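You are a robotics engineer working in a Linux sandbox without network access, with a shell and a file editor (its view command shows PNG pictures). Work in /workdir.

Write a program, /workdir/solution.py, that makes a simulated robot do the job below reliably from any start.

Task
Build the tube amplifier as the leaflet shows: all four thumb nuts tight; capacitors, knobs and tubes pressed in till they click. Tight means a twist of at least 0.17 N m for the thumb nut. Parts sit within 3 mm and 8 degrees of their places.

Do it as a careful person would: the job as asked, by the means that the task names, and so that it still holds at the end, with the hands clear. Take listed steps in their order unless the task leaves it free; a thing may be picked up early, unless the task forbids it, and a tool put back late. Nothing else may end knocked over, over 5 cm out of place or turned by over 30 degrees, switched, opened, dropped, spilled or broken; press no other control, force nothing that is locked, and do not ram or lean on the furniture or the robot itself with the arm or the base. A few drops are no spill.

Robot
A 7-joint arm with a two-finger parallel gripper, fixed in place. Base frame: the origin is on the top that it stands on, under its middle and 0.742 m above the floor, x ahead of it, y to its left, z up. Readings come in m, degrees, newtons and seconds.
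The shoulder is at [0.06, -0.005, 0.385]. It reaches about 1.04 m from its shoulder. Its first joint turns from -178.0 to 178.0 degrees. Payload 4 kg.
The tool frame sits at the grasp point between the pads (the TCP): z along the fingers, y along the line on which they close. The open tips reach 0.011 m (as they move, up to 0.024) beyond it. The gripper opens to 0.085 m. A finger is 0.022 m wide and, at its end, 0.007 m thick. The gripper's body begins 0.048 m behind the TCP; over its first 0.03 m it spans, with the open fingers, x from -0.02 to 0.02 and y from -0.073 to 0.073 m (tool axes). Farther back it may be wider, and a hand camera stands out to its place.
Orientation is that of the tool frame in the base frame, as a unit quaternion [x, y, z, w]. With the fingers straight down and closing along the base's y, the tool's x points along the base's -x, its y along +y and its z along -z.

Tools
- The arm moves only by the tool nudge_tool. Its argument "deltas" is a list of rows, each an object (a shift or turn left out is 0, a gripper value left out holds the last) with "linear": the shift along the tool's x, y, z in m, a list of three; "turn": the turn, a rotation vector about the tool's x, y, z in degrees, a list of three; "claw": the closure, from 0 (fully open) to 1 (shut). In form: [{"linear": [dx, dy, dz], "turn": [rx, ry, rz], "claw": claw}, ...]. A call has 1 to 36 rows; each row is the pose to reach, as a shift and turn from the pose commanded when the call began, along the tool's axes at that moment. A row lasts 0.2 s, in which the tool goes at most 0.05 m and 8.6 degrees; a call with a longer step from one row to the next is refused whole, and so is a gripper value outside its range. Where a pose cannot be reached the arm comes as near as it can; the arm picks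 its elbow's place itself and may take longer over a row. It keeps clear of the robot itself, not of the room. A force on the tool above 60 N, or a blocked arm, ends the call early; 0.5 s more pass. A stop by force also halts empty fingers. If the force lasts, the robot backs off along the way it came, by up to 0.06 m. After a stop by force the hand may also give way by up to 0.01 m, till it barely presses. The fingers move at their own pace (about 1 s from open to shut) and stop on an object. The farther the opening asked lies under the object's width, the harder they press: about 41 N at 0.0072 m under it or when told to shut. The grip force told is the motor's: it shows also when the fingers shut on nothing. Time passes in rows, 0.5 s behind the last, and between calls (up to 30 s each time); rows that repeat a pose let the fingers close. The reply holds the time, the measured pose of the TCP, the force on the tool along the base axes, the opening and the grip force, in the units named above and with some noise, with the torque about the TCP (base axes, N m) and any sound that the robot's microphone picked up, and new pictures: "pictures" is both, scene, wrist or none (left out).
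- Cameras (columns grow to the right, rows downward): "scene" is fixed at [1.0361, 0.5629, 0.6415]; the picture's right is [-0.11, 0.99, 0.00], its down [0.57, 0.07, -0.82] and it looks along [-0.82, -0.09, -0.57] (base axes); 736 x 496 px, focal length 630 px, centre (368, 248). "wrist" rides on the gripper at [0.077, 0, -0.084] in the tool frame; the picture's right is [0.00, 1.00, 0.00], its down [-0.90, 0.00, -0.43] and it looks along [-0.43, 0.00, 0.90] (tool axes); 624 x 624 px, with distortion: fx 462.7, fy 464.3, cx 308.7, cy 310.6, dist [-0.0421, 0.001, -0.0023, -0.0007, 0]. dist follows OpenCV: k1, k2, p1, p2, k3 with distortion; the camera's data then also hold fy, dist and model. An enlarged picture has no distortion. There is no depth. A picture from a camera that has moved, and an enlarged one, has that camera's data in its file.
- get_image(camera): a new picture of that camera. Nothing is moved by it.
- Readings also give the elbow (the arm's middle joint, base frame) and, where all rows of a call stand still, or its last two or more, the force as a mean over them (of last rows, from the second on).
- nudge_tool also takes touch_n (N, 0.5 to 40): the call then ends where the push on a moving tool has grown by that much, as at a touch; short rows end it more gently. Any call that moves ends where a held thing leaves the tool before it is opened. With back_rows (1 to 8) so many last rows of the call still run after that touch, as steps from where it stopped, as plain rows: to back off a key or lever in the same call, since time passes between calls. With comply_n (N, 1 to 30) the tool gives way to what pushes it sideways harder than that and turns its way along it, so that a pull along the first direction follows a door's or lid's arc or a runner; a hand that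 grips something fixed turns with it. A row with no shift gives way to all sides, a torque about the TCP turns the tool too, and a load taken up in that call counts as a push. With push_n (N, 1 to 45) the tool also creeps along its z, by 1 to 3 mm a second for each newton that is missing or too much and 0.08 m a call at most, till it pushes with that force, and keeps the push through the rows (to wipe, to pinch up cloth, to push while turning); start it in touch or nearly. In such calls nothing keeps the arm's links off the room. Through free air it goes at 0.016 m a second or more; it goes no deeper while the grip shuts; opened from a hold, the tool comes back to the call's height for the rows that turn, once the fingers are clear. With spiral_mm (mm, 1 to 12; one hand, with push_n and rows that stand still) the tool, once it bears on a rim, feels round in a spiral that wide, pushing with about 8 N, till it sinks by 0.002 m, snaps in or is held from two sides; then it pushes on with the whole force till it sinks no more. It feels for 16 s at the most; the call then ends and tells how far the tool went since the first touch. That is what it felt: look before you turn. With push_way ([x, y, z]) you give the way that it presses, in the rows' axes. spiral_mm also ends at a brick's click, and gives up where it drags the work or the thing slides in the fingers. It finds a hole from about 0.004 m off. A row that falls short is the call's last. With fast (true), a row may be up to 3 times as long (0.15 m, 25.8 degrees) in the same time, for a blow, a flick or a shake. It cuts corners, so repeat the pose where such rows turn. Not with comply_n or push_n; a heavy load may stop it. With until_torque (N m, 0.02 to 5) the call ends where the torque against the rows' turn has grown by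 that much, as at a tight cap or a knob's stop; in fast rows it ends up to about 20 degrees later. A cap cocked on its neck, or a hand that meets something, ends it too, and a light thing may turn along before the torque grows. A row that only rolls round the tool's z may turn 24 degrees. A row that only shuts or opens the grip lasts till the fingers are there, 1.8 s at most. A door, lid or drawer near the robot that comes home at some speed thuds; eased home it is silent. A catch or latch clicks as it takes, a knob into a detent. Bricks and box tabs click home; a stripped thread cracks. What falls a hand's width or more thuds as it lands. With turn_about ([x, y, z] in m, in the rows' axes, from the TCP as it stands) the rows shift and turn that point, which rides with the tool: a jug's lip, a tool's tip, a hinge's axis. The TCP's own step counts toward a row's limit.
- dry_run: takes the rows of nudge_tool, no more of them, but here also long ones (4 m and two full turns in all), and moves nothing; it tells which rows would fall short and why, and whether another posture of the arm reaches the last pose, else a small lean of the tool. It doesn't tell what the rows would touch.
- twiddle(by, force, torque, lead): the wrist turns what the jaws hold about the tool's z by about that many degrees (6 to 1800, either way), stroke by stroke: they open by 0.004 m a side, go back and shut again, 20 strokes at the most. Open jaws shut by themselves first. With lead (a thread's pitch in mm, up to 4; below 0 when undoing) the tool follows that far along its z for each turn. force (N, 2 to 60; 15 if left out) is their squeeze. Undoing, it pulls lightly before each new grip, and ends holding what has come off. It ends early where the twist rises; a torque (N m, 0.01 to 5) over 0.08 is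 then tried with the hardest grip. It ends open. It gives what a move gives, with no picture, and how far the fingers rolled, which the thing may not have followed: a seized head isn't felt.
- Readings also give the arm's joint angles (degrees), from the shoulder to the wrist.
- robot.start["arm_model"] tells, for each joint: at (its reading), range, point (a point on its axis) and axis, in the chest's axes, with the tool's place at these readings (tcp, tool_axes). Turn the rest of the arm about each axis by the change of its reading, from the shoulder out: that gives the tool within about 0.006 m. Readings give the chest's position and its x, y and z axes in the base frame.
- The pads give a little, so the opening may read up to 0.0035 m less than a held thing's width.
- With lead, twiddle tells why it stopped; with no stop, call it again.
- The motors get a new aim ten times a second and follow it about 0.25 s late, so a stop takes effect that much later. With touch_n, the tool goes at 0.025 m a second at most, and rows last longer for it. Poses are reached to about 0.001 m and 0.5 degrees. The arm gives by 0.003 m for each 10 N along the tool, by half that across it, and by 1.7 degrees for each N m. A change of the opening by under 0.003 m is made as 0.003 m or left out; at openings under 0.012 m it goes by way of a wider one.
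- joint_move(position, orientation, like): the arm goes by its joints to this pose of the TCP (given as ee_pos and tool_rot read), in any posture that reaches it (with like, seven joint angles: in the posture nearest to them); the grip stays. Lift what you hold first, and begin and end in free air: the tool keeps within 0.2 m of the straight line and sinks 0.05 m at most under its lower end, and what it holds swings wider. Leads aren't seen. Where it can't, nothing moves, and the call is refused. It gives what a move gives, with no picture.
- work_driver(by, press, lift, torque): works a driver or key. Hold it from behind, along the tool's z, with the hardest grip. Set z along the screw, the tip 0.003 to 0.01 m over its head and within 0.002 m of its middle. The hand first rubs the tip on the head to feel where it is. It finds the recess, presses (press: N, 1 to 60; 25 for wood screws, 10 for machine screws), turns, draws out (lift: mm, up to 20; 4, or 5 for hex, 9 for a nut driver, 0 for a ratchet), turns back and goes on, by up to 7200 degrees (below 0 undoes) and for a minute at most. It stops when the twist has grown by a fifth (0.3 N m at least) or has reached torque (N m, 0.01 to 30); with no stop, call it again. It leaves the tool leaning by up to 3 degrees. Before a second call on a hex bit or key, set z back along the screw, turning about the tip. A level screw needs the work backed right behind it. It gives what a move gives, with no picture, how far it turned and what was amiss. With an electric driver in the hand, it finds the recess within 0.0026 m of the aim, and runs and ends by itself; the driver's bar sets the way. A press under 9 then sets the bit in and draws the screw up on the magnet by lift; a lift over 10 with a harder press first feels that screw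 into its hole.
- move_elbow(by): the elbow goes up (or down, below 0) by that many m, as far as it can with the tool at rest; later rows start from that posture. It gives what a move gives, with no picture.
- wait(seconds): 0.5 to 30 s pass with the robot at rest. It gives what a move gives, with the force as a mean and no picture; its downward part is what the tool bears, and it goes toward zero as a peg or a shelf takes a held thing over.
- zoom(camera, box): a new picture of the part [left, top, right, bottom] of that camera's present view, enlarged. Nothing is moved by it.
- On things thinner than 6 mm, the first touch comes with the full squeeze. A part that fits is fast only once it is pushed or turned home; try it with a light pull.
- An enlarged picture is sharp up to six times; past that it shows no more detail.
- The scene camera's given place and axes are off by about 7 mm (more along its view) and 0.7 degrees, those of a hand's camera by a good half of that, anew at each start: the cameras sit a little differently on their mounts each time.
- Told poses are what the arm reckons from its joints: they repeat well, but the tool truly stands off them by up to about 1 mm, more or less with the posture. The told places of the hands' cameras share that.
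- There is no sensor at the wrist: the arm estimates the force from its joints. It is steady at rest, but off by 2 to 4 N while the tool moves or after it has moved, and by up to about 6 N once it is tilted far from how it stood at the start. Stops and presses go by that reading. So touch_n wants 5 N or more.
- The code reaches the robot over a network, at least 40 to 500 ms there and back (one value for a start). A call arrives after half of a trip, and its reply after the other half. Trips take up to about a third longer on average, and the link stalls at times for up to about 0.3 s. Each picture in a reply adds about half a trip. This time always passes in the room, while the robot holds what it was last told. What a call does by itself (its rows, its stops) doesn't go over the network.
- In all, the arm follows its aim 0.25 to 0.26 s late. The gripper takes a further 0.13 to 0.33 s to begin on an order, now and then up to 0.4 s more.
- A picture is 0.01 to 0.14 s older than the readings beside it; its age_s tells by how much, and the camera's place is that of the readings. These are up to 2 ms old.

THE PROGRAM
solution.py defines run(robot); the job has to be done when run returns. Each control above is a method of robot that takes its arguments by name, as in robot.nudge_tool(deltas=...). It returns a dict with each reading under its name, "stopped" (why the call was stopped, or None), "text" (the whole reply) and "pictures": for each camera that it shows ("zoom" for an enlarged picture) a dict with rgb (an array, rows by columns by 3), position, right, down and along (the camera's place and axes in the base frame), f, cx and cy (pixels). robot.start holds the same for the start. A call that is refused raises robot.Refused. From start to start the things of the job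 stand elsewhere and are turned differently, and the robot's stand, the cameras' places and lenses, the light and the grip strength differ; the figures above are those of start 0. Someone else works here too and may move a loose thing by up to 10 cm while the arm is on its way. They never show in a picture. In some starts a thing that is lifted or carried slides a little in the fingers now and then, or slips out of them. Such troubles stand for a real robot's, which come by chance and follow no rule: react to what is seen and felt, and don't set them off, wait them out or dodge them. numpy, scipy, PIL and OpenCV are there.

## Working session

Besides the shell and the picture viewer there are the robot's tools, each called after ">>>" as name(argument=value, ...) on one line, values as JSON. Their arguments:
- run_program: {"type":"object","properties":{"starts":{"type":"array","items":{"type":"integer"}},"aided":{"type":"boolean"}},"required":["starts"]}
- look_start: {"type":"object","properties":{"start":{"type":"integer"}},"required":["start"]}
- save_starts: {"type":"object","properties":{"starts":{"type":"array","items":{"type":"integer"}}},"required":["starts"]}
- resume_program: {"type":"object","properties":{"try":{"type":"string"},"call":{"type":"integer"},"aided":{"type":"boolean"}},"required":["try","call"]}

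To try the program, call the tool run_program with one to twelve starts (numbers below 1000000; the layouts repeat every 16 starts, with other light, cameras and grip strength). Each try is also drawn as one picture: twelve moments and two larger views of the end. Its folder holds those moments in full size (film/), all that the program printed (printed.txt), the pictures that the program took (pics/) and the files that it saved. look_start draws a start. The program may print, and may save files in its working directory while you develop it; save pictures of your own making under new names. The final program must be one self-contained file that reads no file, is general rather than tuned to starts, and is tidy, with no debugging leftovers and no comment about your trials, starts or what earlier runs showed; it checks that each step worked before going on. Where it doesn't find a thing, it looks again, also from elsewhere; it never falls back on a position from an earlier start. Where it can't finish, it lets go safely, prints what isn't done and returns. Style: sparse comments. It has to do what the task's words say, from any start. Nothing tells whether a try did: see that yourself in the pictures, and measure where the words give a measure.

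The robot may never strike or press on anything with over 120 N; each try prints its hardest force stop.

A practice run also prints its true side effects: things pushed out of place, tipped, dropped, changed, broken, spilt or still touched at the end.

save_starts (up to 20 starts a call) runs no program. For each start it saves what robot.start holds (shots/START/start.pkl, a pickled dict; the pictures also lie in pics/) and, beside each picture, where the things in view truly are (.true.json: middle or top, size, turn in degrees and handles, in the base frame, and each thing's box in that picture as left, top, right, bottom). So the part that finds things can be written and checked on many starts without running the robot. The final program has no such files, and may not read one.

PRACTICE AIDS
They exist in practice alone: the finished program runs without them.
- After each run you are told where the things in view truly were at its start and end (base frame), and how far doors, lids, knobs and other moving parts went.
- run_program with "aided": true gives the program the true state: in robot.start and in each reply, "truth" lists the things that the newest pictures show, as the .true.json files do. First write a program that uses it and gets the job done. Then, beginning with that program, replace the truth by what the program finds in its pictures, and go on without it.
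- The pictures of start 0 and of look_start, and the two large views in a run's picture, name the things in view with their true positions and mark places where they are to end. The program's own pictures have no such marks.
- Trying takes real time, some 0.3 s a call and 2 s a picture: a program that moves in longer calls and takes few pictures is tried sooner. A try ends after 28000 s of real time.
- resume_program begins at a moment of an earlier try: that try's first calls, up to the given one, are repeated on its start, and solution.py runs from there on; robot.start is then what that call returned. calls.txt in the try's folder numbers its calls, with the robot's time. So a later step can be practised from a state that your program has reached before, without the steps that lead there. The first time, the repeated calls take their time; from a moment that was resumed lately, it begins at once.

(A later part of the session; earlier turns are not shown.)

View /workdir/runs/042_start555/film.png

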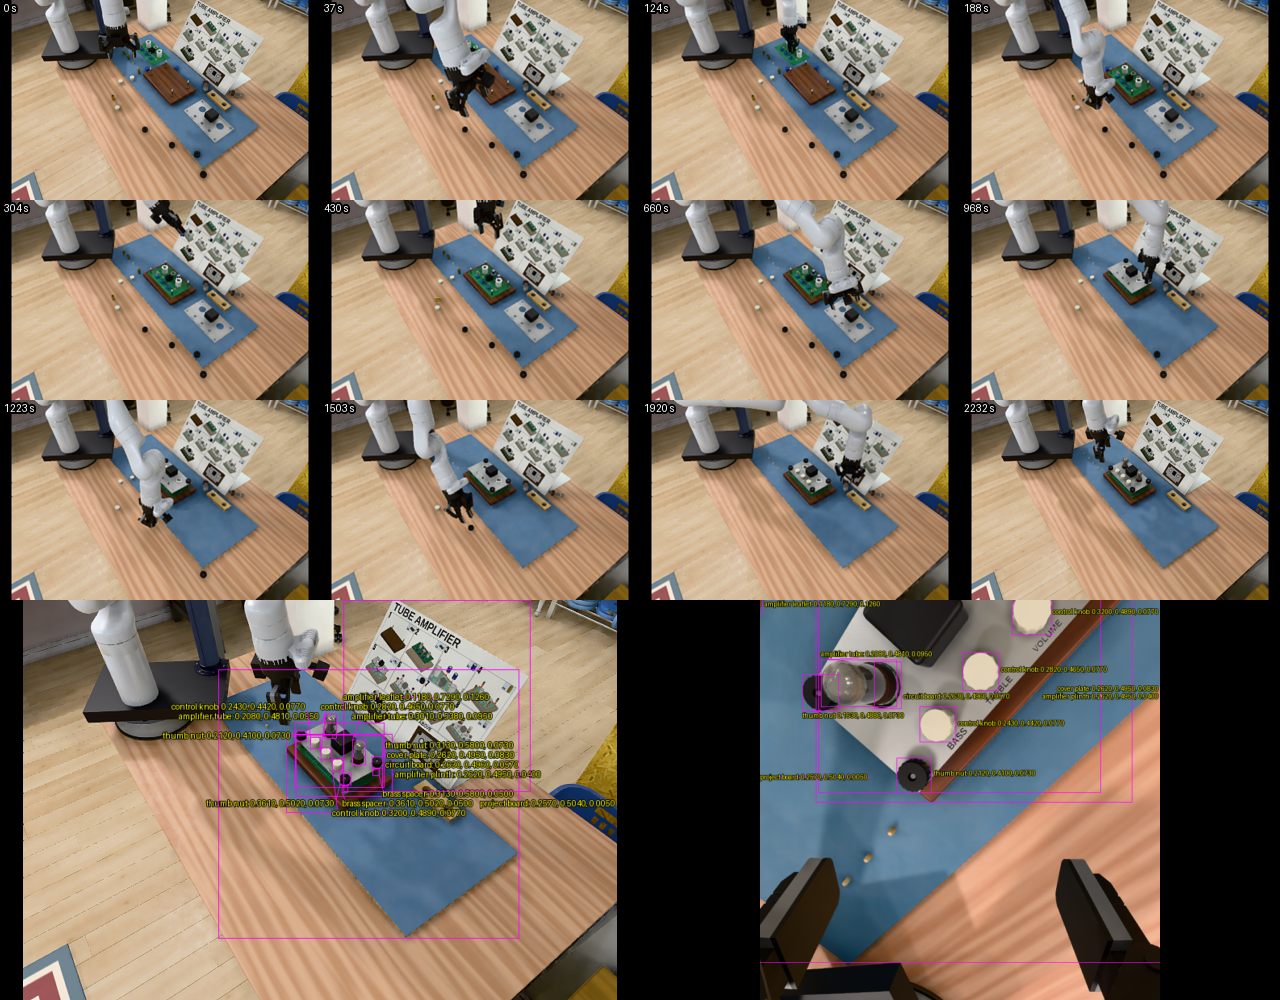

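>>> run_program(starts=[616,633,652,670,123457,250008,731129,864204,555550,420013,98763,310000])

```text
start 616: the program ran to its end; ended at 1998 s after 725 calls; force stops 0; side effects: none; picture: runs/043_start616/film.png
truly, at the start (base frame, m): amplifier plinth middle [0.452, 0.296, 0.045], turned 2.0 degrees; circuit board middle [0.19, 0.357, 0.031], turned 2.0 degrees; cover plate middle [0.721, 0.32, 0.027], turned 2.0 degrees; brass spacer middle [0.12, 0.219, 0.022], turned 2.0 degrees; brass spacer middle [0.169, 0.221, 0.022], turned 2.0 degrees; brass spacer middle [0.286, 0.133, 0.013], turned 38.0 degrees; brass spacer middle [0.415, 0.084, 0.013], turned -24.0 degrees; capacitor middle [0.313, 0.402, 0.017], turned -129.0 degrees; capacitor middle [0.478, 0.427, 0.019], turned 2.0 degrees; thumb nut middle [0.613, 0.166, 0.014], turned 86.0 degrees; thumb nut middle [0.681, 0.136, 0.005], turned -155.0 degrees; thumb nut middle [0.664, 0.069, 0.005], turned -126.0 degrees; thumb nut middle [0.792, 0.182, 0.014], turned -71.0 degrees; amplifier tube middle [0.534, 0.434, 0.022], turned -75.0 degrees; amplifier tube middle [0.786, 0.566, 0.013], turned 39.0 degrees; control knob middle [0.434, 0.17, 0.017], turned 107.0 degrees
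truly, at the end (base frame, m): amplifier plinth middle [0.452, 0.296, 0.045], turned 2.0 degrees; circuit board middle [0.453, 0.297, 0.062], turned 2.0 degrees; cover plate middle [0.453, 0.297, 0.088], turned 2.0 degrees; brass spacer middle [0.366, 0.248, 0.056], turned -57.0 degrees; brass spacer middle [0.538, 0.345, 0.056], turned -36.0 degrees; brass spacer middle [0.542, 0.253, 0.056], turned 35.0 degrees; thumb nut middle [0.539, 0.345, 0.079], turned 96.0 degrees; thumb nut middle [0.542, 0.253, 0.079], turned 176.0 degrees; thumb nut middle [0.363, 0.339, 0.078], turned -151.0 degrees; thumb nut middle [0.366, 0.247, 0.079], turned -53.0 degrees; amplifier tube middle [0.507, 0.314, 0.1], turned -39.0 degrees; amplifier tube middle [0.397, 0.311, 0.1], turned -54.0 degrees; control knob middle [0.499, 0.262, 0.083], turned 62.0 degrees; control knob middle [0.454, 0.261, 0.083], turned 169.0 degrees; control knob middle [0.409, 0.259, 0.083], turned -126.0 degrees; project board middle [0.452, 0.306, 0.01], turned 2.0 degrees
The amplifier is built.

start 633: the program ran to its end; ended at 2231 s after 748 calls; force stops 0; side effects: none; picture: runs/043_start633/film.png
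truly, at the start (base frame, m): amplifier plinth middle [0.222, 0.518, 0.045], turned 34.0 degrees; circuit board middle [-0.034, 0.433, 0.032], turned 34.0 degrees; cover plate middle [0.438, 0.68, 0.027], turned 34.0 degrees; brass spacer middle [-0.022, 0.279, 0.023], turned 34.0 degrees; brass spacer middle [0.02, 0.306, 0.023], turned 34.0 degrees; brass spacer middle [0.151, 0.268, 0.006], turned 35.0 degrees; brass spacer middle [0.252, 0.385, 0.023], turned 136.0 degrees; capacitor middle [0.031, 0.562, 0.018], turned -116.0 degrees; capacitor middle [0.138, 0.608, 0.018], turned -33.0 degrees; thumb nut middle [0.469, 0.422, 0.006], turned -163.0 degrees; thumb nut middle [0.519, 0.478, 0.006], turned 65.0 degrees; thumb nut middle [0.603, 0.601, 0.015], turned -65.0 degrees; thumb nut middle [0.485, 0.562, 0.015], turned 91.0 degrees; amplifier tube middle [0.17, 0.654, 0.022], turned -164.0 degrees; amplifier tube middle [0.365, 0.763, 0.046], turned 34.0 degrees; control knob middle [0.362, 0.411, 0.008], turned 114.0 degrees
truly, at the end (base frame, m): amplifier plinth middle [0.222, 0.518, 0.045], turned 34.0 degrees; circuit board middle [0.222, 0.519, 0.062], turned 34.0 degrees; cover plate middle [0.221, 0.518, 0.088], turned 34.0 degrees; brass spacer middle [0.32, 0.529, 0.056], turned 41.0 degrees; thumb nut middle [0.32, 0.529, 0.079], turned -154.0 degrees; thumb nut middle [0.269, 0.605, 0.079], turned 84.0 degrees; thumb nut middle [0.174, 0.431, 0.079], turned -70.0 degrees; thumb nut middle [0.123, 0.507, 0.079], turned 106.0 degrees; amplifier tube middle [0.167, 0.501, 0.1], turned -148.0 degrees; amplifier tube middle [0.259, 0.563, 0.1], turned 45.0 degrees; control knob middle [0.279, 0.514, 0.083], turned 18.0 degrees; control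 knob middle [0.242, 0.489, 0.083], turned 104.0 degrees; control knob middle [0.204, 0.464, 0.083], turned -93.0 degrees; project board middle [0.216, 0.527, 0.011], turned 34.0 degrees; amplifier leaflet middle [0.07, 0.747, 0.132], turned 34.0 degrees
The amplifier is built.

start 652: the program ran to its end; ended at 2232 s after 836 calls; force stops 0; side effects: none; picture: runs/043_start652/film.png
truly, at the start (base frame, m): amplifier plinth middle [0.427, 0.361, 0.044], turned 9.0 degrees; circuit board middle [0.159, 0.391, 0.03], turned 9.0 degrees; cover plate middle [0.691, 0.418, 0.026], turned 9.0 degrees; brass spacer middle [0.106, 0.246, 0.021], turned 9.0 degrees; brass spacer middle [0.155, 0.254, 0.021], turned 9.0 degrees; brass spacer middle [0.293, 0.284, 0.021], turned 22.0 degrees; brass spacer middle [0.404, 0.114, 0.012], turned 136.0 degrees; capacitor middle [0.269, 0.484, 0.016], turned 175.0 degrees; capacitor middle [0.463, 0.471, 0.016], turned -49.0 degrees; thumb nut middle [0.636, 0.141, 0.004], turned 30.0 degrees; thumb nut middle [0.765, 0.226, 0.004], turned 168.0 degrees; thumb nut middle [0.786, 0.3, 0.013], turned -112.0 degrees; thumb nut middle [0.706, 0.193, 0.004], turned -106.0 degrees; amplifier tube middle [0.548, 0.519, 0.021], turned -166.0 degrees; amplifier tube middle [0.713, 0.588, 0.017], turned 58.0 degrees; control knob middle [0.33, 0.233, 0.016], turned -33.0 degrees
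truly, at the end (base frame, m): amplifier plinth middle [0.427, 0.361, 0.044], turned 9.0 degrees; circuit board middle [0.428, 0.361, 0.061], turned 9.0 degrees; cover plate middle [0.428, 0.362, 0.087], turned 9.0 degrees; brass spacer middle [0.522, 0.329, 0.055], turned -32.0 degrees; brass spacer middle [0.508, 0.42, 0.055], turned -25.0 degrees; thumb nut middle [0.507, 0.42, 0.078], turned -21.0 degrees; thumb nut middle [0.521, 0.329, 0.078], turned 172.0 degrees; thumb nut middle [0.347, 0.303, 0.078], turned 105.0 degrees; thumb nut middle [0.333, 0.394, 0.078], turned -75.0 degrees; amplifier tube middle [0.48, 0.385, 0.099], turned -7.0 degrees; amplifier tube middle [0.371, 0.369, 0.099], turned -145.0 degrees; control knob middle [0.478, 0.332, 0.082], turned -76.0 degrees; control knob middle [0.389, 0.319, 0.082], turned 6.0 degrees; control knob middle [0.433, 0.326, 0.082], turned 67.0 degrees; project board middle [0.425, 0.371, 0.009], turned 9.0 degrees; amplifier leaflet middle [0.385, 0.633, 0.131], turned 9.0 degrees
spacer: the arm stopped on its way (stopped in row 6: the held thing left the tool; the commanded pose is now the measured one)
thumb nut: the arm stopped on its way (stopped in row 10: the held thing left the tool; the commanded pose is now the measured one)
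knob: the arm stopped on its way (stopped in row 16: the held thing left the tool; the commanded pose is now the measured one)
The amplifier is built.

start 670: the program ran to its end; ended at 1962 s after 728 calls; force stops 0; side effects: none; picture: runs/043_start670/film.png
truly, at the start (base frame, m): amplifier plinth middle [0.366, 0.422, 0.043], turned -167.0 degrees; circuit board middle [0.077, 0.424, 0.029], turned 12.0 degrees; cover plate middle [0.607, 0.482, 0.025], turned 12.0 degrees; brass spacer middle [0.033, 0.276, 0.02], turned 12.0 degrees; brass spacer middle [0.082, 0.286, 0.02], turned 12.0 degrees; brass spacer middle [0.376, 0.249, 0.011], turned 31.0 degrees; brass spacer middle [0.334, 0.215, 0.011], turned -10.0 degrees; capacitor middle [0.315, 0.53, 0.015], turned 109.0 degrees; capacitor middle [0.348, 0.544, 0.017], turned 12.0 degrees; thumb nut middle [0.572, 0.301, 0.009], turned -100.0 degrees; thumb nut middle [0.591, 0.372, 0.012], turned 12.0 degrees; thumb nut middle [0.682, 0.323, 0.009], turned -122.0 degrees; thumb nut middle [0.621, 0.297, 0.003], turned 94.0 degrees; amplifier tube middle [0.403, 0.566, 0.019], turned -112.0 degrees; amplifier tube middle [0.558, 0.625, 0.019], turned -171.0 degrees; control knob middle [0.441, 0.226, 0.006], turned 140.0 degrees
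truly, at the end (base frame, m): amplifier plinth middle [0.366, 0.423, 0.043], turned -167.0 degrees; circuit board middle [0.367, 0.424, 0.06], turned 13.0 degrees; cover plate middle [0.367, 0.423, 0.086], turned 14.0 degrees; brass spacer middle [0.463, 0.398, 0.053], turned -27.0 degrees; brass spacer middle [0.441, 0.488, 0.053], turned -15.0 degrees; brass spacer middle [0.291, 0.358, 0.053], turned -15.0 degrees; thumb nut middle [0.291, 0.358, 0.077], turned 72.0 degrees; thumb nut middle [0.27, 0.447, 0.076], turned 32.0 degrees; thumb nut middle [0.463, 0.398, 0.076], turned -8.0 degrees; thumb nut middle [0.442, 0.488, 0.076], turned -32.0 degrees; amplifier tube middle [0.417, 0.452, 0.098], turned -4.0 degrees; amplifier tube middle [0.31, 0.427, 0.098], turned 122.0 degrees; control knob middle [0.419, 0.399, 0.081], turned 115.0 degrees; control knob middle [0.331, 0.378, 0.081], turned 134.0 degrees; control knob middle [0.375, 0.389, 0.081], turned 65.0 degrees; project board middle [0.344, 0.421, 0.008], turned 12.0 degrees
spacer: the spacer slides in the fingers
The amplifier is built.

start 123457: the program ran to its end; ended at 2046 s after 703 calls; force stops 0; side effects: none; picture: runs/043_start123457/film.png
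truly, at the start (base frame, m): amplifier plinth middle [0.504, 0.316, 0.037], turned 0.0 degrees; circuit board middle [0.243, 0.384, 0.023], turned 0.0 degrees; cover plate middle [0.773, 0.333, 0.019], turned 0.0 degrees; brass spacer middle [0.169, 0.248, 0.014], turned 0.0 degrees; brass spacer middle [0.219, 0.249, 0.014], turned 0.0 degrees; brass spacer middle [0.308, 0.149, 0.005], turned -154.0 degrees; brass spacer middle [0.649, 0.088, 0.005], turned 176.0 degrees; capacitor middle [0.391, 0.427, 0.009], turned -88.0 degrees; capacitor middle [0.607, 0.429, 0.009], turned 60.0 degrees; thumb nut middle [0.676, 0.157, 0.002], turned -149.0 degrees; thumb nut middle [0.908, 0.154, -0.003], turned -113.0 degrees; thumb nut middle [0.75, -0.001, -0.003], turned -178.0 degrees; thumb nut middle [0.744, 0.095, -0.003], turned 22.0 degrees; amplifier tube middle [0.546, 0.463, 0.014], turned -156.0 degrees; amplifier tube middle [0.758, 0.443, 0.038], turned 0.0 degrees; control knob middle [0.434, 0.17, 0.009], turned 149.0 degrees
truly, at the end (base frame, m): amplifier plinth middle [0.504, 0.316, 0.037], turned 0.0 degrees; circuit board middle [0.503, 0.315, 0.054], turned 1.0 degrees; cover plate middle [0.503, 0.316, 0.08], turned 0.0 degrees; brass spacer middle [0.592, 0.27, 0.048], turned -38.0 degrees; brass spacer middle [0.415, 0.269, 0.048], turned 154.0 degrees; thumb nut middle [0.592, 0.27, 0.071], turned -46.0 degrees; thumb nut middle [0.416, 0.269, 0.071], turned -138.0 degrees; thumb nut middle [0.415, 0.361, 0.071], turned -140.0 degrees; thumb nut middle [0.591, 0.362, 0.071], turned 28.0 degrees; amplifier tube middle [0.448, 0.331, 0.092], turned 109.0 degrees; amplifier tube middle [0.558, 0.332, 0.092], turned -3.0 degrees; control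 knob middle [0.549, 0.28, 0.075], turned 115.0 degrees; control knob middle [0.504, 0.279, 0.075], turned -87.0 degrees; control knob middle [0.459, 0.279, 0.075], turned -68.0 degrees; project board middle [0.504, 0.326, 0.002], turned 0.0 degrees; amplifier leaflet middle [0.502, 0.59, 0.124], turned 0.0 degrees
capacitor: the fingers have missed the capacitor
The amplifier is built.

start 250008: the program ran to its end; ended at 624 s after 323 calls; force stops 0; side effects: none; picture: runs/043_start250008/film.png
truly, at the start (base frame, m): amplifier plinth middle [0.452, 0.296, 0.045], turned 2.0 degrees; circuit board middle [0.19, 0.357, 0.031], turned 2.0 degrees; cover plate middle [0.721, 0.32, 0.027], turned 2.0 degrees; brass spacer middle [0.12, 0.219, 0.022], turned 2.0 degrees; brass spacer middle [0.169, 0.221, 0.022], turned 2.0 degrees; brass spacer middle [0.286, 0.133, 0.013], turned 38.0 degrees; brass spacer middle [0.415, 0.084, 0.013], turned -24.0 degrees; capacitor middle [0.313, 0.402, 0.017], turned -129.0 degrees; capacitor middle [0.478, 0.427, 0.019], turned 2.0 degrees; thumb nut middle [0.613, 0.166, 0.014], turned 86.0 degrees; thumb nut middle [0.681, 0.136, 0.005], turned -155.0 degrees; thumb nut middle [0.664, 0.069, 0.005], turned -126.0 degrees; thumb nut middle [0.792, 0.182, 0.014], turned -71.0 degrees; amplifier tube middle [0.534, 0.434, 0.022], turned -75.0 degrees; amplifier tube middle [0.786, 0.566, 0.013], turned 39.0 degrees; control knob middle [0.434, 0.17, 0.017], turned 107.0 degrees
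truly, at the end (base frame, m): amplifier plinth middle [0.452, 0.296, 0.045], turned 2.0 degrees; circuit board middle [0.453, 0.296, 0.062], turned 2.0 degrees; cover plate middle [0.721, 0.32, 0.027], turned 2.0 degrees; brass spacer middle [0.12, 0.219, 0.022], turned 2.0 degrees; brass spacer middle [0.17, 0.221, 0.022], turned 2.0 degrees; brass spacer middle [0.286, 0.133, 0.013], turned 38.0 degrees; brass spacer middle [0.415, 0.084, 0.013], turned -24.0 degrees; capacitor middle [0.386, 0.468, 0.016], turned -88.0 degrees; capacitor middle [0.472, 0.34, 0.053], turned 73.0 degrees; thumb nut middle [0.613, 0.166, 0.014], turned 86.0 degrees; thumb nut middle [0.681, 0.136, 0.005], turned -155.0 degrees; thumb nut middle [0.664, 0.069, 0.005], turned -126.0 degrees; thumb nut middle [0.792, 0.182, 0.014], turned -71.0 degrees; amplifier tube middle [0.534, 0.434, 0.022], turned -75.0 degrees; amplifier tube middle [0.786, 0.566, 0.013], turned 39.0 degrees; control knob middle [0.434, 0.17, 0.017], turned 107.0 degrees
capacitor: the capacitor is not where it was
capacitor: no capacitor is to be seen
capacitor: no capacitor is to be seen
capacitor: no capacitor is to be seen
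capacitor: no capacitor is to be seen
capacitor: no capacitor is to be seen
capacitor: no capacitor is to be seen
capacitor: no capacitor is to be seen
Not done: capacitor, spacer, spacer, spacer, spacer, cover plate, thumb nut, thumb nut, thumb nut, thumb nut, knob, knob, knob, tube, tube

start 731129: the program ran to its end; ended at 2005 s after 700 calls; force stops 0; side effects: none; picture: runs/043_start731129/film.png
truly, at the start (base frame, m): amplifier plinth middle [0.221, 0.518, 0.045], turned 34.0 degrees; circuit board middle [-0.034, 0.433, 0.032], turned 34.0 degrees; cover plate middle [0.438, 0.68, 0.027], turned 34.0 degrees; brass spacer middle [-0.022, 0.279, 0.023], turned 34.0 degrees; brass spacer middle [0.02, 0.306, 0.023], turned 34.0 degrees; brass spacer middle [0.151, 0.268, 0.006], turned 35.0 degrees; brass spacer middle [0.252, 0.386, 0.023], turned 136.0 degrees; capacitor middle [0.03, 0.562, 0.018], turned -116.0 degrees; capacitor middle [0.138, 0.608, 0.018], turned -33.0 degrees; thumb nut middle [0.468, 0.422, 0.006], turned -163.0 degrees; thumb nut middle [0.519, 0.478, 0.006], turned 65.0 degrees; thumb nut middle [0.603, 0.601, 0.015], turned -65.0 degrees; thumb nut middle [0.485, 0.562, 0.015], turned 91.0 degrees; amplifier tube middle [0.17, 0.654, 0.022], turned -164.0 degrees; amplifier tube middle [0.365, 0.763, 0.046], turned 34.0 degrees; control knob middle [0.362, 0.411, 0.008], turned 114.0 degrees
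truly, at the end (base frame, m): amplifier plinth middle [0.222, 0.518, 0.045], turned 34.0 degrees; circuit board middle [0.222, 0.519, 0.062], turned 34.0 degrees; cover plate middle [0.222, 0.518, 0.088], turned 34.0 degrees; brass spacer middle [0.123, 0.508, 0.056], turned 152.0 degrees; thumb nut middle [0.123, 0.508, 0.079], turned 51.0 degrees; thumb nut middle [0.174, 0.431, 0.079], turned -55.0 degrees; amplifier tube middle [0.168, 0.502, 0.1], turned -144.0 degrees; amplifier tube middle [0.259, 0.563, 0.1], turned 38.0 degrees; control knob middle [0.242, 0.489, 0.083], turned 121.0 degrees; control knob middle [0.28, 0.514, 0.083], turned 3.0 degrees; control knob middle [0.205, 0.464, 0.083], turned -86.0 degrees; project board middle [0.216, 0.527, 0.011], turned 34.0 degrees; amplifier leaflet middle [0.07, 0.747, 0.132], turned 34.0 degrees
The amplifier is built.

start 864204: the program ran to its end; ended at 1974 s after 789 calls; force stops 0; side effects: none; picture: runs/043_start864204/film.png
truly, at the start (base frame, m): amplifier plinth middle [0.427, 0.361, 0.044], turned 9.0 degrees; circuit board middle [0.159, 0.391, 0.03], turned 9.0 degrees; cover plate middle [0.691, 0.418, 0.026], turned 9.0 degrees; brass spacer middle [0.106, 0.246, 0.021], turned 9.0 degrees; brass spacer middle [0.155, 0.254, 0.021], turned 9.0 degrees; brass spacer middle [0.293, 0.284, 0.021], turned 22.0 degrees; brass spacer middle [0.404, 0.114, 0.012], turned 136.0 degrees; capacitor middle [0.269, 0.484, 0.016], turned 175.0 degrees; capacitor middle [0.463, 0.471, 0.016], turned -49.0 degrees; thumb nut middle [0.636, 0.141, 0.004], turned 30.0 degrees; thumb nut middle [0.765, 0.226, 0.004], turned 168.0 degrees; thumb nut middle [0.786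, 0.3, 0.013], turned -112.0 degrees; thumb nut middle [0.706, 0.193, 0.004], turned -106.0 degrees; amplifier tube middle [0.548, 0.519, 0.021], turned -166.0 degrees; amplifier tube middle [0.713, 0.588, 0.017], turned 58.0 degrees; control knob middle [0.33, 0.233, 0.016], turned -33.0 degrees
truly, at the end (base frame, m): amplifier plinth middle [0.427, 0.362, 0.044], turned 9.0 degrees; circuit board middle [0.428, 0.363, 0.061], turned 9.0 degrees; cover plate middle [0.427, 0.363, 0.087], turned 9.0 degrees; brass spacer middle [0.346, 0.303, 0.055], turned -83.0 degrees; brass spacer middle [0.522, 0.33, 0.055], turned -28.0 degrees; brass spacer middle [0.507, 0.422, 0.055], turned 150.0 degrees; thumb nut middle [0.507, 0.421, 0.078], turned 62.0 degrees; thumb nut middle [0.347, 0.303, 0.078], turned -178.0 degrees; thumb nut middle [0.521, 0.33, 0.078], turned -118.0 degrees; thumb nut middle [0.333, 0.394, 0.078], turned -71.0 degrees; amplifier tube middle [0.479, 0.387, 0.099], turned -23.0 degrees; amplifier tube middle [0.371, 0.37, 0.099], turned -143.0 degrees; control knob middle [0.478, 0.334, 0.082], turned -75.0 degrees; control knob middle [0.389, 0.32, 0.082], turned 173.0 degrees; control knob middle [0.433, 0.327, 0.082], turned 79.0 degrees; project board middle [0.425, 0.372, 0.009], turned 9.0 degrees
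spacer: the arm stopped on its way (stopped in row 9: the held thing left the tool; the commanded pose is now the measured one)
tube: the arm stopped on its way (out of reach)
The amplifier is built.

start 555550: the program ran to its end; ended at 1916 s after 717 calls; force stops 0; side effects: none; picture: runs/043_start555550/film.png
truly, at the start (base frame, m): amplifier plinth middle [0.366, 0.422, 0.043], turned -167.0 degrees; circuit board middle [0.077, 0.424, 0.029], turned 12.0 degrees; cover plate middle [0.607, 0.482, 0.025], turned 12.0 degrees; brass spacer middle [0.033, 0.276, 0.02], turned 12.0 degrees; brass spacer middle [0.082, 0.286, 0.02], turned 12.0 degrees; brass spacer middle [0.376, 0.249, 0.011], turned 31.0 degrees; brass spacer middle [0.334, 0.215, 0.011], turned -10.0 degrees; capacitor middle [0.315, 0.53, 0.015], turned 109.0 degrees; capacitor middle [0.348, 0.544, 0.017], turned 12.0 degrees; thumb nut middle [0.572, 0.301, 0.009], turned -100.0 degrees; thumb nut middle [0.591, 0.372, 0.012], turned 12.0 degrees; thumb nut middle [0.682, 0.323, 0.009], turned -122.0 degrees; thumb nut middle [0.621, 0.297, 0.003], turned 94.0 degrees; amplifier tube middle [0.403, 0.566, 0.019], turned -112.0 degrees; amplifier tube middle [0.558, 0.625, 0.019], turned -171.0 degrees; control knob middle [0.441, 0.226, 0.006], turned 140.0 degrees
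truly, at the end (base frame, m): amplifier plinth middle [0.366, 0.422, 0.043], turned -167.0 degrees; circuit board middle [0.367, 0.422, 0.06], turned 13.0 degrees; cover plate middle [0.367, 0.422, 0.086], turned 13.0 degrees; brass spacer middle [0.463, 0.398, 0.053], turned -32.0 degrees; brass spacer middle [0.441, 0.487, 0.053], turned -15.0 degrees; thumb nut middle [0.463, 0.397, 0.077], turned 60.0 degrees; thumb nut middle [0.27, 0.446, 0.076], turned -23.0 degrees; thumb nut middle [0.291, 0.357, 0.076], turned 1.0 degrees; thumb nut middle [0.441, 0.487, 0.076], turned 41.0 degrees; amplifier tube middle [0.417, 0.45, 0.098], turned -6.0 degrees; amplifier tube middle [0.31, 0.425, 0.098], turned 123.0 degrees; control knob middle [0.419, 0.397, 0.081], turned 110.0 degrees; control knob middle [0.331, 0.376, 0.081], turned 134.0 degrees; control knob middle [0.375, 0.387, 0.081], turned 61.0 degrees; project board middle [0.344, 0.421, 0.008], turned 12.0 degrees; amplifier leaflet middle [0.288, 0.679, 0.13], turned 12.0 degrees
circuit board: the circuit board is not where it was
The amplifier is built.

start 420013: the program ran to its end; ended at 2442 s after 750 calls; force stops 0; side effects: none; picture: runs/043_start420013/film.png
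truly, at the start (base frame, m): amplifier plinth middle [0.412, 0.417, 0.039], turned 13.0 degrees; circuit board middle [0.143, 0.427, 0.025], turned 13.0 degrees; cover plate middle [0.672, 0.493, 0.021], turned 13.0 degrees; brass spacer middle [0.101, 0.278, 0.016], turned 13.0 degrees; brass spacer middle [0.149, 0.29, 0.016], turned 13.0 degrees; brass spacer middle [0.338, 0.21, 0.007], turned 68.0 degrees; brass spacer middle [0.464, 0.175, 0.007], turned -60.0 degrees; capacitor middle [0.478, 0.557, 0.011], turned 41.0 degrees; capacitor middle [0.254, 0.538, 0.011], turned -69.0 degrees; thumb nut middle [0.631, 0.299, -0.001], turned -152.0 degrees; thumb nut middle [0.639, 0.357, 0.008], turned 147.0 degrees; thumb nut middle [0.731, 0.192, -0.001], turned 6.0 degrees; thumb nut middle [0.715, 0.326, 0.005], turned -59.0 degrees; amplifier tube middle [0.423, 0.533, 0.016], turned 151.0 degrees; amplifier tube middle [0.616, 0.758, 0.007], turned 101.0 degrees; control knob middle [0.552, 0.224, 0.002], turned -130.0 degrees
truly, at the end (base frame, m): amplifier plinth middle [0.413, 0.418, 0.039], turned 13.0 degrees; circuit board middle [0.413, 0.419, 0.056], turned 13.0 degrees; cover plate middle [0.413, 0.418, 0.082], turned 13.0 degrees; brass spacer middle [0.337, 0.353, 0.05], turned -14.0 degrees; brass spacer middle [0.509, 0.393, 0.05], turned -20.0 degrees; brass spacer middle [0.488, 0.483, 0.05], turned -33.0 degrees; thumb nut middle [0.509, 0.393, 0.073], turned 139.0 degrees; thumb nut middle [0.488, 0.482, 0.073], turned 110.0 degrees; thumb nut middle [0.317, 0.443, 0.073], turned 43.0 degrees; thumb nut middle [0.337, 0.353, 0.073], turned 84.0 degrees; amplifier tube middle [0.463, 0.447, 0.094], turned -56.0 degrees; amplifier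 tube middle [0.612, 0.751, 0.007], turned 132.0 degrees; control knob middle [0.465, 0.394, 0.077], turned -147.0 degrees; control knob middle [0.421, 0.384, 0.077], turned 140.0 degrees; control knob middle [0.377, 0.374, 0.077], turned 63.0 degrees; amplifier leaflet middle [0.35, 0.685, 0.126], turned 13.0 degrees
capacitor: the capacitor is not where it was
tube: the hand does not get at the tube
tube: the hand does not get at the tube
tube: the hand does not get at the tube
tube: the hand does not get at the tube
tube: the hand does not get at the tube
tube: the hand does not get at the tube
tube: the hand does not get at the tube
tube: the hand does not get at the tube
Not done: tube

start 98763: the program ran to its end; ended at 2143 s after 806 calls; force stops 0; side effects: none; picture: runs/043_start98763/film.png
truly, at the start (base frame, m): amplifier plinth middle [0.262, 0.495, 0.04], turned 32.0 degrees; circuit board middle [0.004, 0.419, 0.026], turned 32.0 degrees; cover plate middle [0.484, 0.649, 0.021], turned 32.0 degrees; brass spacer middle [0.011, 0.264, 0.017], turned 32.0 degrees; brass spacer middle [0.053, 0.29, 0.017], turned 32.0 degrees; brass spacer middle [0.173, 0.349, 0.017], turned -163.0 degrees; brass spacer middle [0.335, 0.226, 0.008], turned -87.0 degrees; capacitor middle [0.152, 0.391, 0.012], turned -82.0 degrees; capacitor middle [0.153, 0.546, 0.012], turned 61.0 degrees; thumb nut middle [0.515, 0.373, 0.0], turned 152.0 degrees; thumb nut middle [0.721, 0.584, 0.0], turned -166.0 degrees; thumb nut middle [0.645, 0.573, 0.009], turned -58.0 degrees; thumb nut middle [0.595, 0.48, 0.0], turned 136.0 degrees; amplifier tube middle [0.297, 0.673, 0.016], turned 66.0 degrees; amplifier tube middle [0.35, 0.812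, 0.007], turned -23.0 degrees; control knob middle [0.214, 0.314, 0.011], turned 84.0 degrees
truly, at the end (base frame, m): amplifier plinth middle [0.262, 0.496, 0.04], turned 31.0 degrees; circuit board middle [0.262, 0.495, 0.057], turned 32.0 degrees; cover plate middle [0.262, 0.496, 0.083], turned 32.0 degrees; thumb nut middle [0.163, 0.489, 0.073], turned 124.0 degrees; thumb nut middle [0.211, 0.411, 0.073], turned -156.0 degrees; thumb nut middle [0.361, 0.502, 0.073], turned -9.0 degrees; amplifier tube middle [0.3, 0.537, 0.095], turned -19.0 degrees; amplifier tube middle [0.207, 0.48, 0.095], turned -25.0 degrees; control knob middle [0.281, 0.464, 0.077], turned 151.0 degrees; control knob middle [0.319, 0.488, 0.077], turned 129.0 degrees; control knob middle [0.242, 0.441, 0.077], turned -163.0 degrees; project board middle [0.257, 0.504, 0.005], turned 32.0 degrees; amplifier leaflet middle [0.118, 0.729, 0.126], turned 32.0 degrees
The amplifier is built.

start 310000: the program ran to its end; ended at 2020 s after 771 calls; force stops 0; side effects: none; picture: runs/043_start310000/film.png
truly, at the start (base frame, m): amplifier plinth middle [0.159, 0.549, 0.044], turned 42.0 degrees; circuit board middle [-0.081, 0.426, 0.03], turned 42.0 degrees; cover plate middle [0.349, 0.742, 0.026], turned 42.0 degrees; brass spacer middle [-0.046, 0.276, 0.021], turned 42.0 degrees; brass spacer middle [-0.009, 0.31, 0.021], turned 42.0 degrees; brass spacer middle [0.197, 0.308, 0.012], turned -108.0 degrees; brass spacer middle [0.153, 0.226, 0.012], turned -61.0 degrees; capacitor middle [-0.002, 0.593, 0.016], turned -54.0 degrees; capacitor middle [0.048, 0.623, 0.016], turned -66.0 degrees; thumb nut middle [0.405, 0.51, 0.004],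 turned -61.0 degrees; thumb nut middle [0.494, 0.616, 0.004], turned -53.0 degrees; thumb nut middle [0.521, 0.667, 0.01], turned 87.0 degrees; thumb nut middle [0.514, 0.544, 0.004], turned 43.0 degrees; amplifier tube middle [0.15, 0.698, 0.021], turned -103.0 degrees; amplifier tube middle [0.214, 0.858, 0.016], turned 74.0 degrees; control knob middle [0.32, 0.528, 0.016], turned 32.0 degrees
truly, at the end (base frame, m): amplifier plinth middle [0.159, 0.55, 0.044], turned 42.0 degrees; circuit board middle [0.159, 0.551, 0.061], turned 42.0 degrees; cover plate middle [0.159, 0.55, 0.087], turned 42.0 degrees; brass spacer middle [0.255, 0.576, 0.055], turned 65.0 degrees; brass spacer middle [0.193, 0.644, 0.055], turned 81.0 degrees; brass spacer middle [0.124, 0.457, 0.055], turned -30.0 degrees; thumb nut middle [0.063, 0.524, 0.078], turned -41.0 degrees; thumb nut middle [0.255, 0.575, 0.078], turned -84.0 degrees; thumb nut middle [0.125, 0.456, 0.078], turned -124.0 degrees; thumb nut middle [0.193, 0.643, 0.077], turned -14.0 degrees; amplifier tube middle [0.189, 0.6, 0.099], turned 22.0 degrees; amplifier tube middle [0.108, 0.526, 0.099], turned 154.0 degrees; control knob middle [0.15, 0.494, 0.082], turned 36.0 degrees; control knob middle [0.216, 0.554, 0.082], turned 135.0 degrees; control knob middle [0.183, 0.524, 0.082], turned 33.0 degrees; project board middle [0.152, 0.557, 0.009], turned 42.0 degrees
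The amplifier is built.
```

View /workdir/runs/043_start250008/film.png

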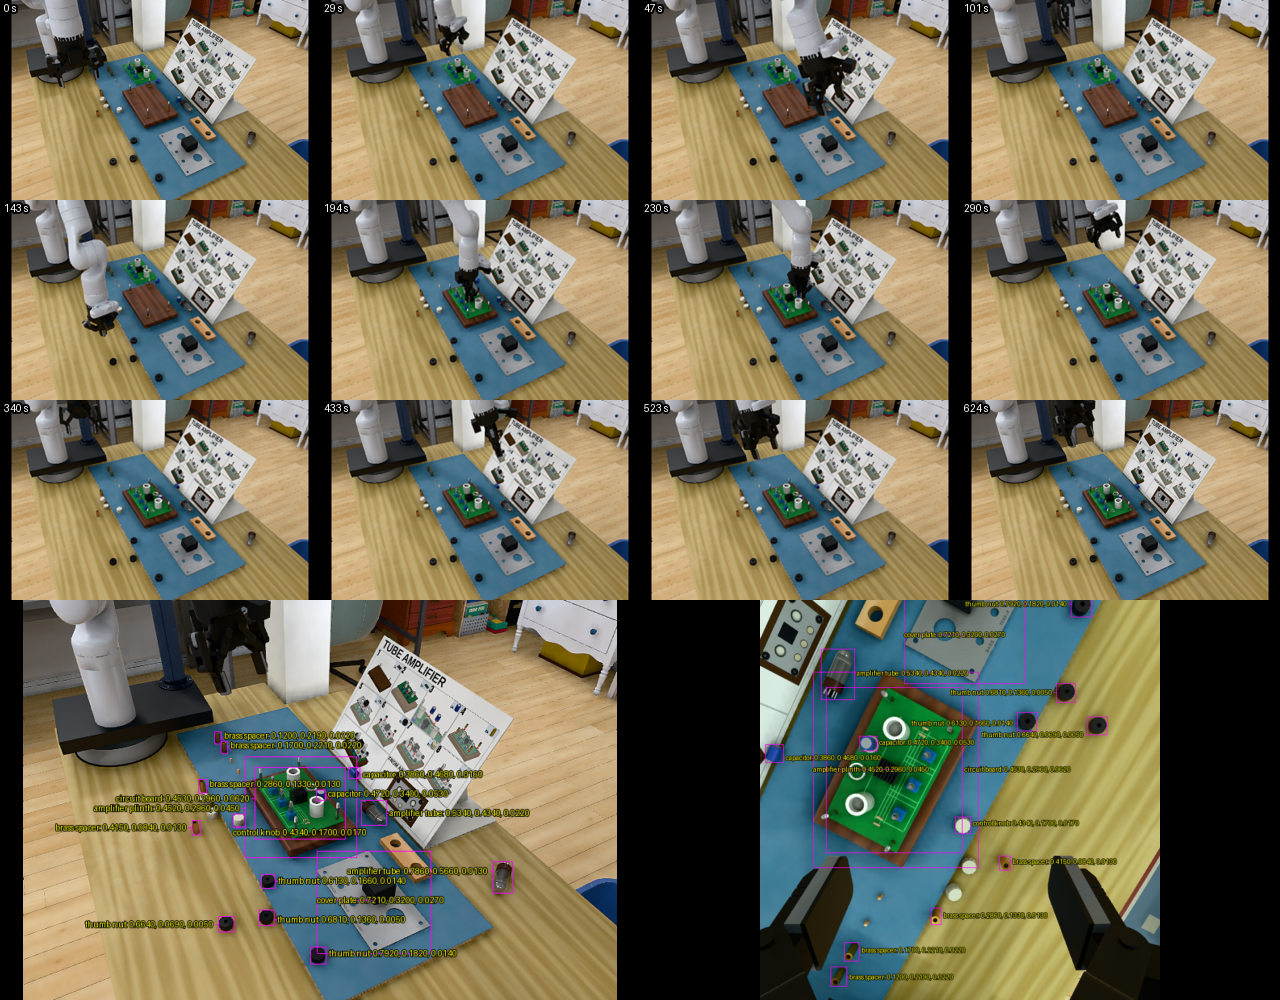

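View /workdir/runs/043_start420013/film.png

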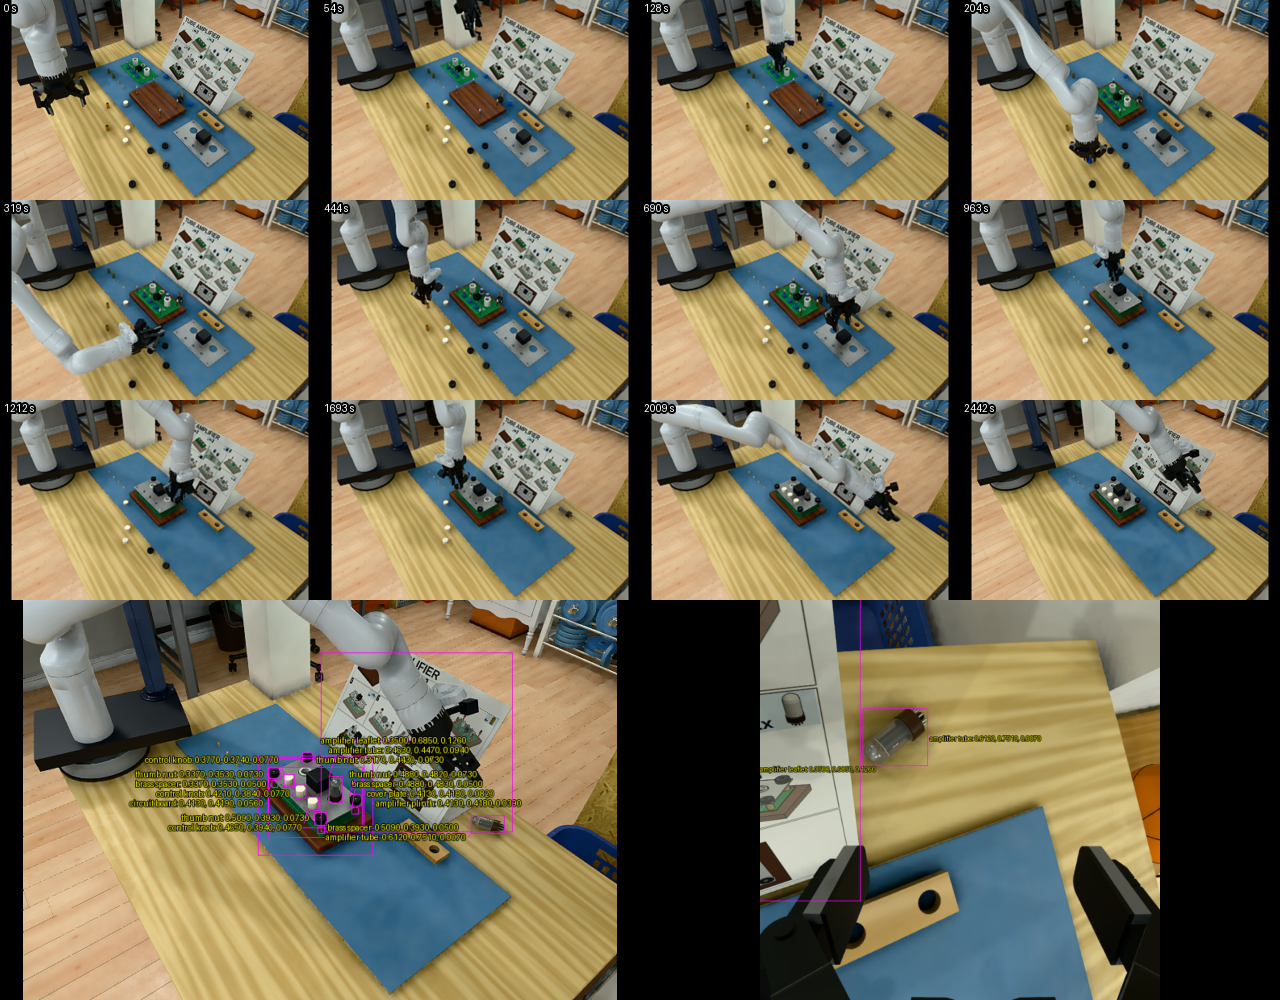

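```bash
cd /workdir; cp solution.py bak/final_v1.py; ls runs/043_start250008/pics | wc -l; ls runs/043_start250008/pics | tail -8; ls runs/043_start420013/pics | tail -50 | grep png | tr '\n' ' '; cat runs/043_start250008/pics/$(ls runs/043_start250008/pics | grep json | tail -1); cat dev/logger.py; cat dev/sv.py; cat dev/util.py
```

```text
284
353_zoom.json
353_zoom.png
355_zoom.json
355_zoom.png
357_zoom.json
357_zoom.png
359_zoom.json
359_zoom.png
756_zoom.png 759_zoom.png 761_zoom.png 763_zoom.png 765_zoom.png 768_zoom.png 770_zoom.png 772_zoom.png 774_zoom.png 778_zoom.png 780_zoom.png 782_zoom.png 784_zoom.png 787_zoom.png 789_zoom.png 791_zoom.png 793_zoom.png 796_zoom.png 798_zoom.png 800_zoom.png 802_zoom.png 806_zoom.png 808_zoom.png 810_zoom.png 812_zoom.png {"position": [0.5151, 0.2274, 0.4081], "right": [0.5019, -0.865, -0.0013], "down": [-0.8599, -0.4991, 0.1075], "along": [-0.0937, -0.0529, -0.9942], "f": 442.1, "cx": 307.8, "cy": 308.2, "age_s": 0.11}
import pickle, time
np.set_printoptions(precision=2, suppress=True, linewidth=170)
class Logged:
    def __init__(s, robot):
        s._r = robot; s.start = robot.start; s.Refused = robot.Refused; s.n = 0
        s.f = open('log.pkl', 'wb'); s.put('start', {}, robot.start)
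    def put(s, name, kw, r):
        r = dict(r)
        if r.get('pictures'):
            r['pictures'] = {k: {**v, 'rgb': cv2.imencode('.png', v['rgb'])[1]} for k, v in r['pictures'].items()}
        pickle.dump((s.n, name, kw, r), s.f); s.f.flush()
    def note(s, name, **kw):
        pickle.dump((s.n, 'note:' + name, kw, {}), s.f); s.f.flush()
    def __getattr__(s, name):
        fn = getattr(s._r, name)
        def call(**kw):
            s.n += 1
            r = fn(**kw); s.put(name, kw, r); s.last = r; return r
        return call
def true_frame(robot):
    d = robot.start['truth']
    b=[t for t in d if 'board' in t['name']][0]; p=[t for t in d if 'plate' in t['name']][0]
    v=np.subtract(p['centre'],b['centre']); a=np.degrees(np.arctan2(v[1],v[0])-np.arctan2(-55,530))
    R=rot(a*Z)
    return pose(1000*np.r_[b['centre'][:2],b['foot_top_z'][0]]-R@[-260,60,0],R)
def where(b,T):
    P=inverse(b.mat)@T
    return f"{P[:3,3].round(1)} t{angle_between(P[:3,2],Z):.0f} h{heading(P[:3,2] if abs(P[2,2])<.99 else P[:3,0]):.1f}"
def off(b,shape,T):
    d=[t for t in R.last.get('truth') or [] if shape.name.split()[-1] in t['name']]
    if not d: return ''
    P=[1000*np.array(t['centre'] if shape in COUNTS else [*t['centre'][:2],t['foot_top_z'][0]]) for t in d]
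    k=np.argmin(norm(P-T[:3,3])); e=T[:3,3]-P[k]
    return f"ERR{e.round(1)}"+('' if shape in COUNTS else f" {(heading(T[:3,0])-d[k]['yaw']+90)%180-90:.1f}") if norm(e)<25 else 'ERR?'
def save(b,name):
    R.note('state',label=name,start={k:v for k,v in b.robot.start.items() if k!='pictures'}|{'pictures':{'wrist':{**b.robot.start['pictures']['wrist'],'rgb':np.zeros((624,624,0),np.uint8)}}},mount=b.mount,mat=b.mat,pal=vars(b.palette),aim=b.arm.aim,grip=b.grip,
           held=b.things.index(b.held) if b.held else None,things=[{**vars(t),'shape':t.shape.name} for t in b.things])
    print('STATE',name,'call',R.n)
def restore(robot,run,name):
    import glob
    f=open(glob.glob(f'/workdir/runs/{run}')[0]+'/log.pkl','rb')
    while True:
        e=pickle.load(f)
        if e[1]=='note:state' and e[2]['label']==name: break
    s=e[2]; now=robot.start; robot.start=s['start']; b=Bench(robot); b.unknown=[]; R.n=e[0]
    b.arm.read(now if 'ee_pos' in now else robot.wait(seconds=.5)); b.arm.aim=s['aim']
    b.mount,b.mat,b.grip=s['mount'],s['mat'],s['grip']; b.palette=Palette.__new__(Palette); vars(b.palette).update(s['pal'])
    S={x.name:x for x in (PLINTH,BOARD,PLATE,*COUNTS)}
    for t in s['things']:
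        b.things.append(Thing(S[t['shape']],t['T'])); vars(b.things[-1]).update({**t,'shape':S[t['shape']]})
    if s['held'] is not None: b.held=b.things[s['held']]
    return b

_out = open('out.txt', 'w')
def print(*a, **k):
    import builtins, re, io
    s = io.StringIO(); builtins.print(*a, file=s, **k)
    _out.write(re.sub(r' +', ' ', s.getvalue()).replace('[ ', '[').replace(' ]', ']')); _out.flush()

def brief(arm,goal):
    t=arm.reply['text'].split('\n'); t=[l[:400] for l in t if not l.startswith(('time','ee_pos','tool_rot','ft_','finger','joint','elbow','chest','mean f'))]
    print('   >',(arm.pose-goal)[:3,3].round(1),'F',arm.force,'T',arm.reply['ft_torque'],round(arm.gap,1),'|'.join(t).replace('; the commanded pose now lies on the row\'s line, as far along as the tool got','').replace('the force on the tool changed by as much as was asked','touch'))
def tr(b,name,p):
    b.picture(p,30); d=[t for t in R.last['truth'] if name in t['name']]; print('   truth',[((1000*np.array(t['centre'])-p).round(1),t['tilt'],t['yaw']) for t in sorted(d,key=lambda t:norm(1000*np.array(t['centre'])-p))[:1]]); R.note('after')
def build(bench,jobs):
    bench.arm.read(bench.robot.wait(seconds=0.5)); save(bench,'17')
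    print('MISSING',{s.name:bench.missing(s) for s in COUNTS if bench.missing(s)})
    try: sight_studs(bench)
    except Trouble as t: print('TROUBLE',t)
    for shape in (CAPACITOR,KNOB,TUBE,NUT,SPACER):
        for t in bench.loose(shape)[:3 if shape is KNOB else 2 if shape in (TUBE,CAPACITOR) else 1]:
            R.note('insp',shape=shape.name,T=t.T)
            if not inspect(bench,t): print('LOST')
import pickle,cv2,glob,numpy as np,json
np.set_printoptions(precision=2, suppress=True, linewidth=170)
def load(run,pics=True):
    if isinstance(run,int): run=glob.glob(f'/workdir/runs/{run:03d}_*')[0]
    f=open(run+'/log.pkl','rb'); L=[]
    while True:
        try: e=pickle.load(f)
        except (EOFError,pickle.UnpicklingError): return L
        if pics:
            for v in (e[3].get('pictures') or {}).values(): v['rgb']=cv2.imdecode(v['rgb'],1)
        L.append(e)
def mont(ims,cols,out='/workdir/dev/a.png',size=None,rgb=True):
    if size: ims=[cv2.resize(i,None,fx=size/max(i.shape[:2]),fy=size/max(i.shape[:2]),interpolation=cv2.INTER_AREA if size<max(i.shape[:2]) else cv2.INTER_CUBIC) for i in ims]
    H=max(i.shape[0] for i in ims); W=max(i.shape[1] for i in ims)
    ims=[cv2.copyMakeBorder(i,0,H-i.shape[0],0,W-i.shape[1],0) for i in ims]
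    while len(ims)%cols: ims.append(ims[0]*0)
    m=np.vstack([np.hstack(ims[k:k+cols]) for k in range(0,len(ims),cols)])
    cv2.imwrite(out,m[...,::-1] if rgb else m)
```

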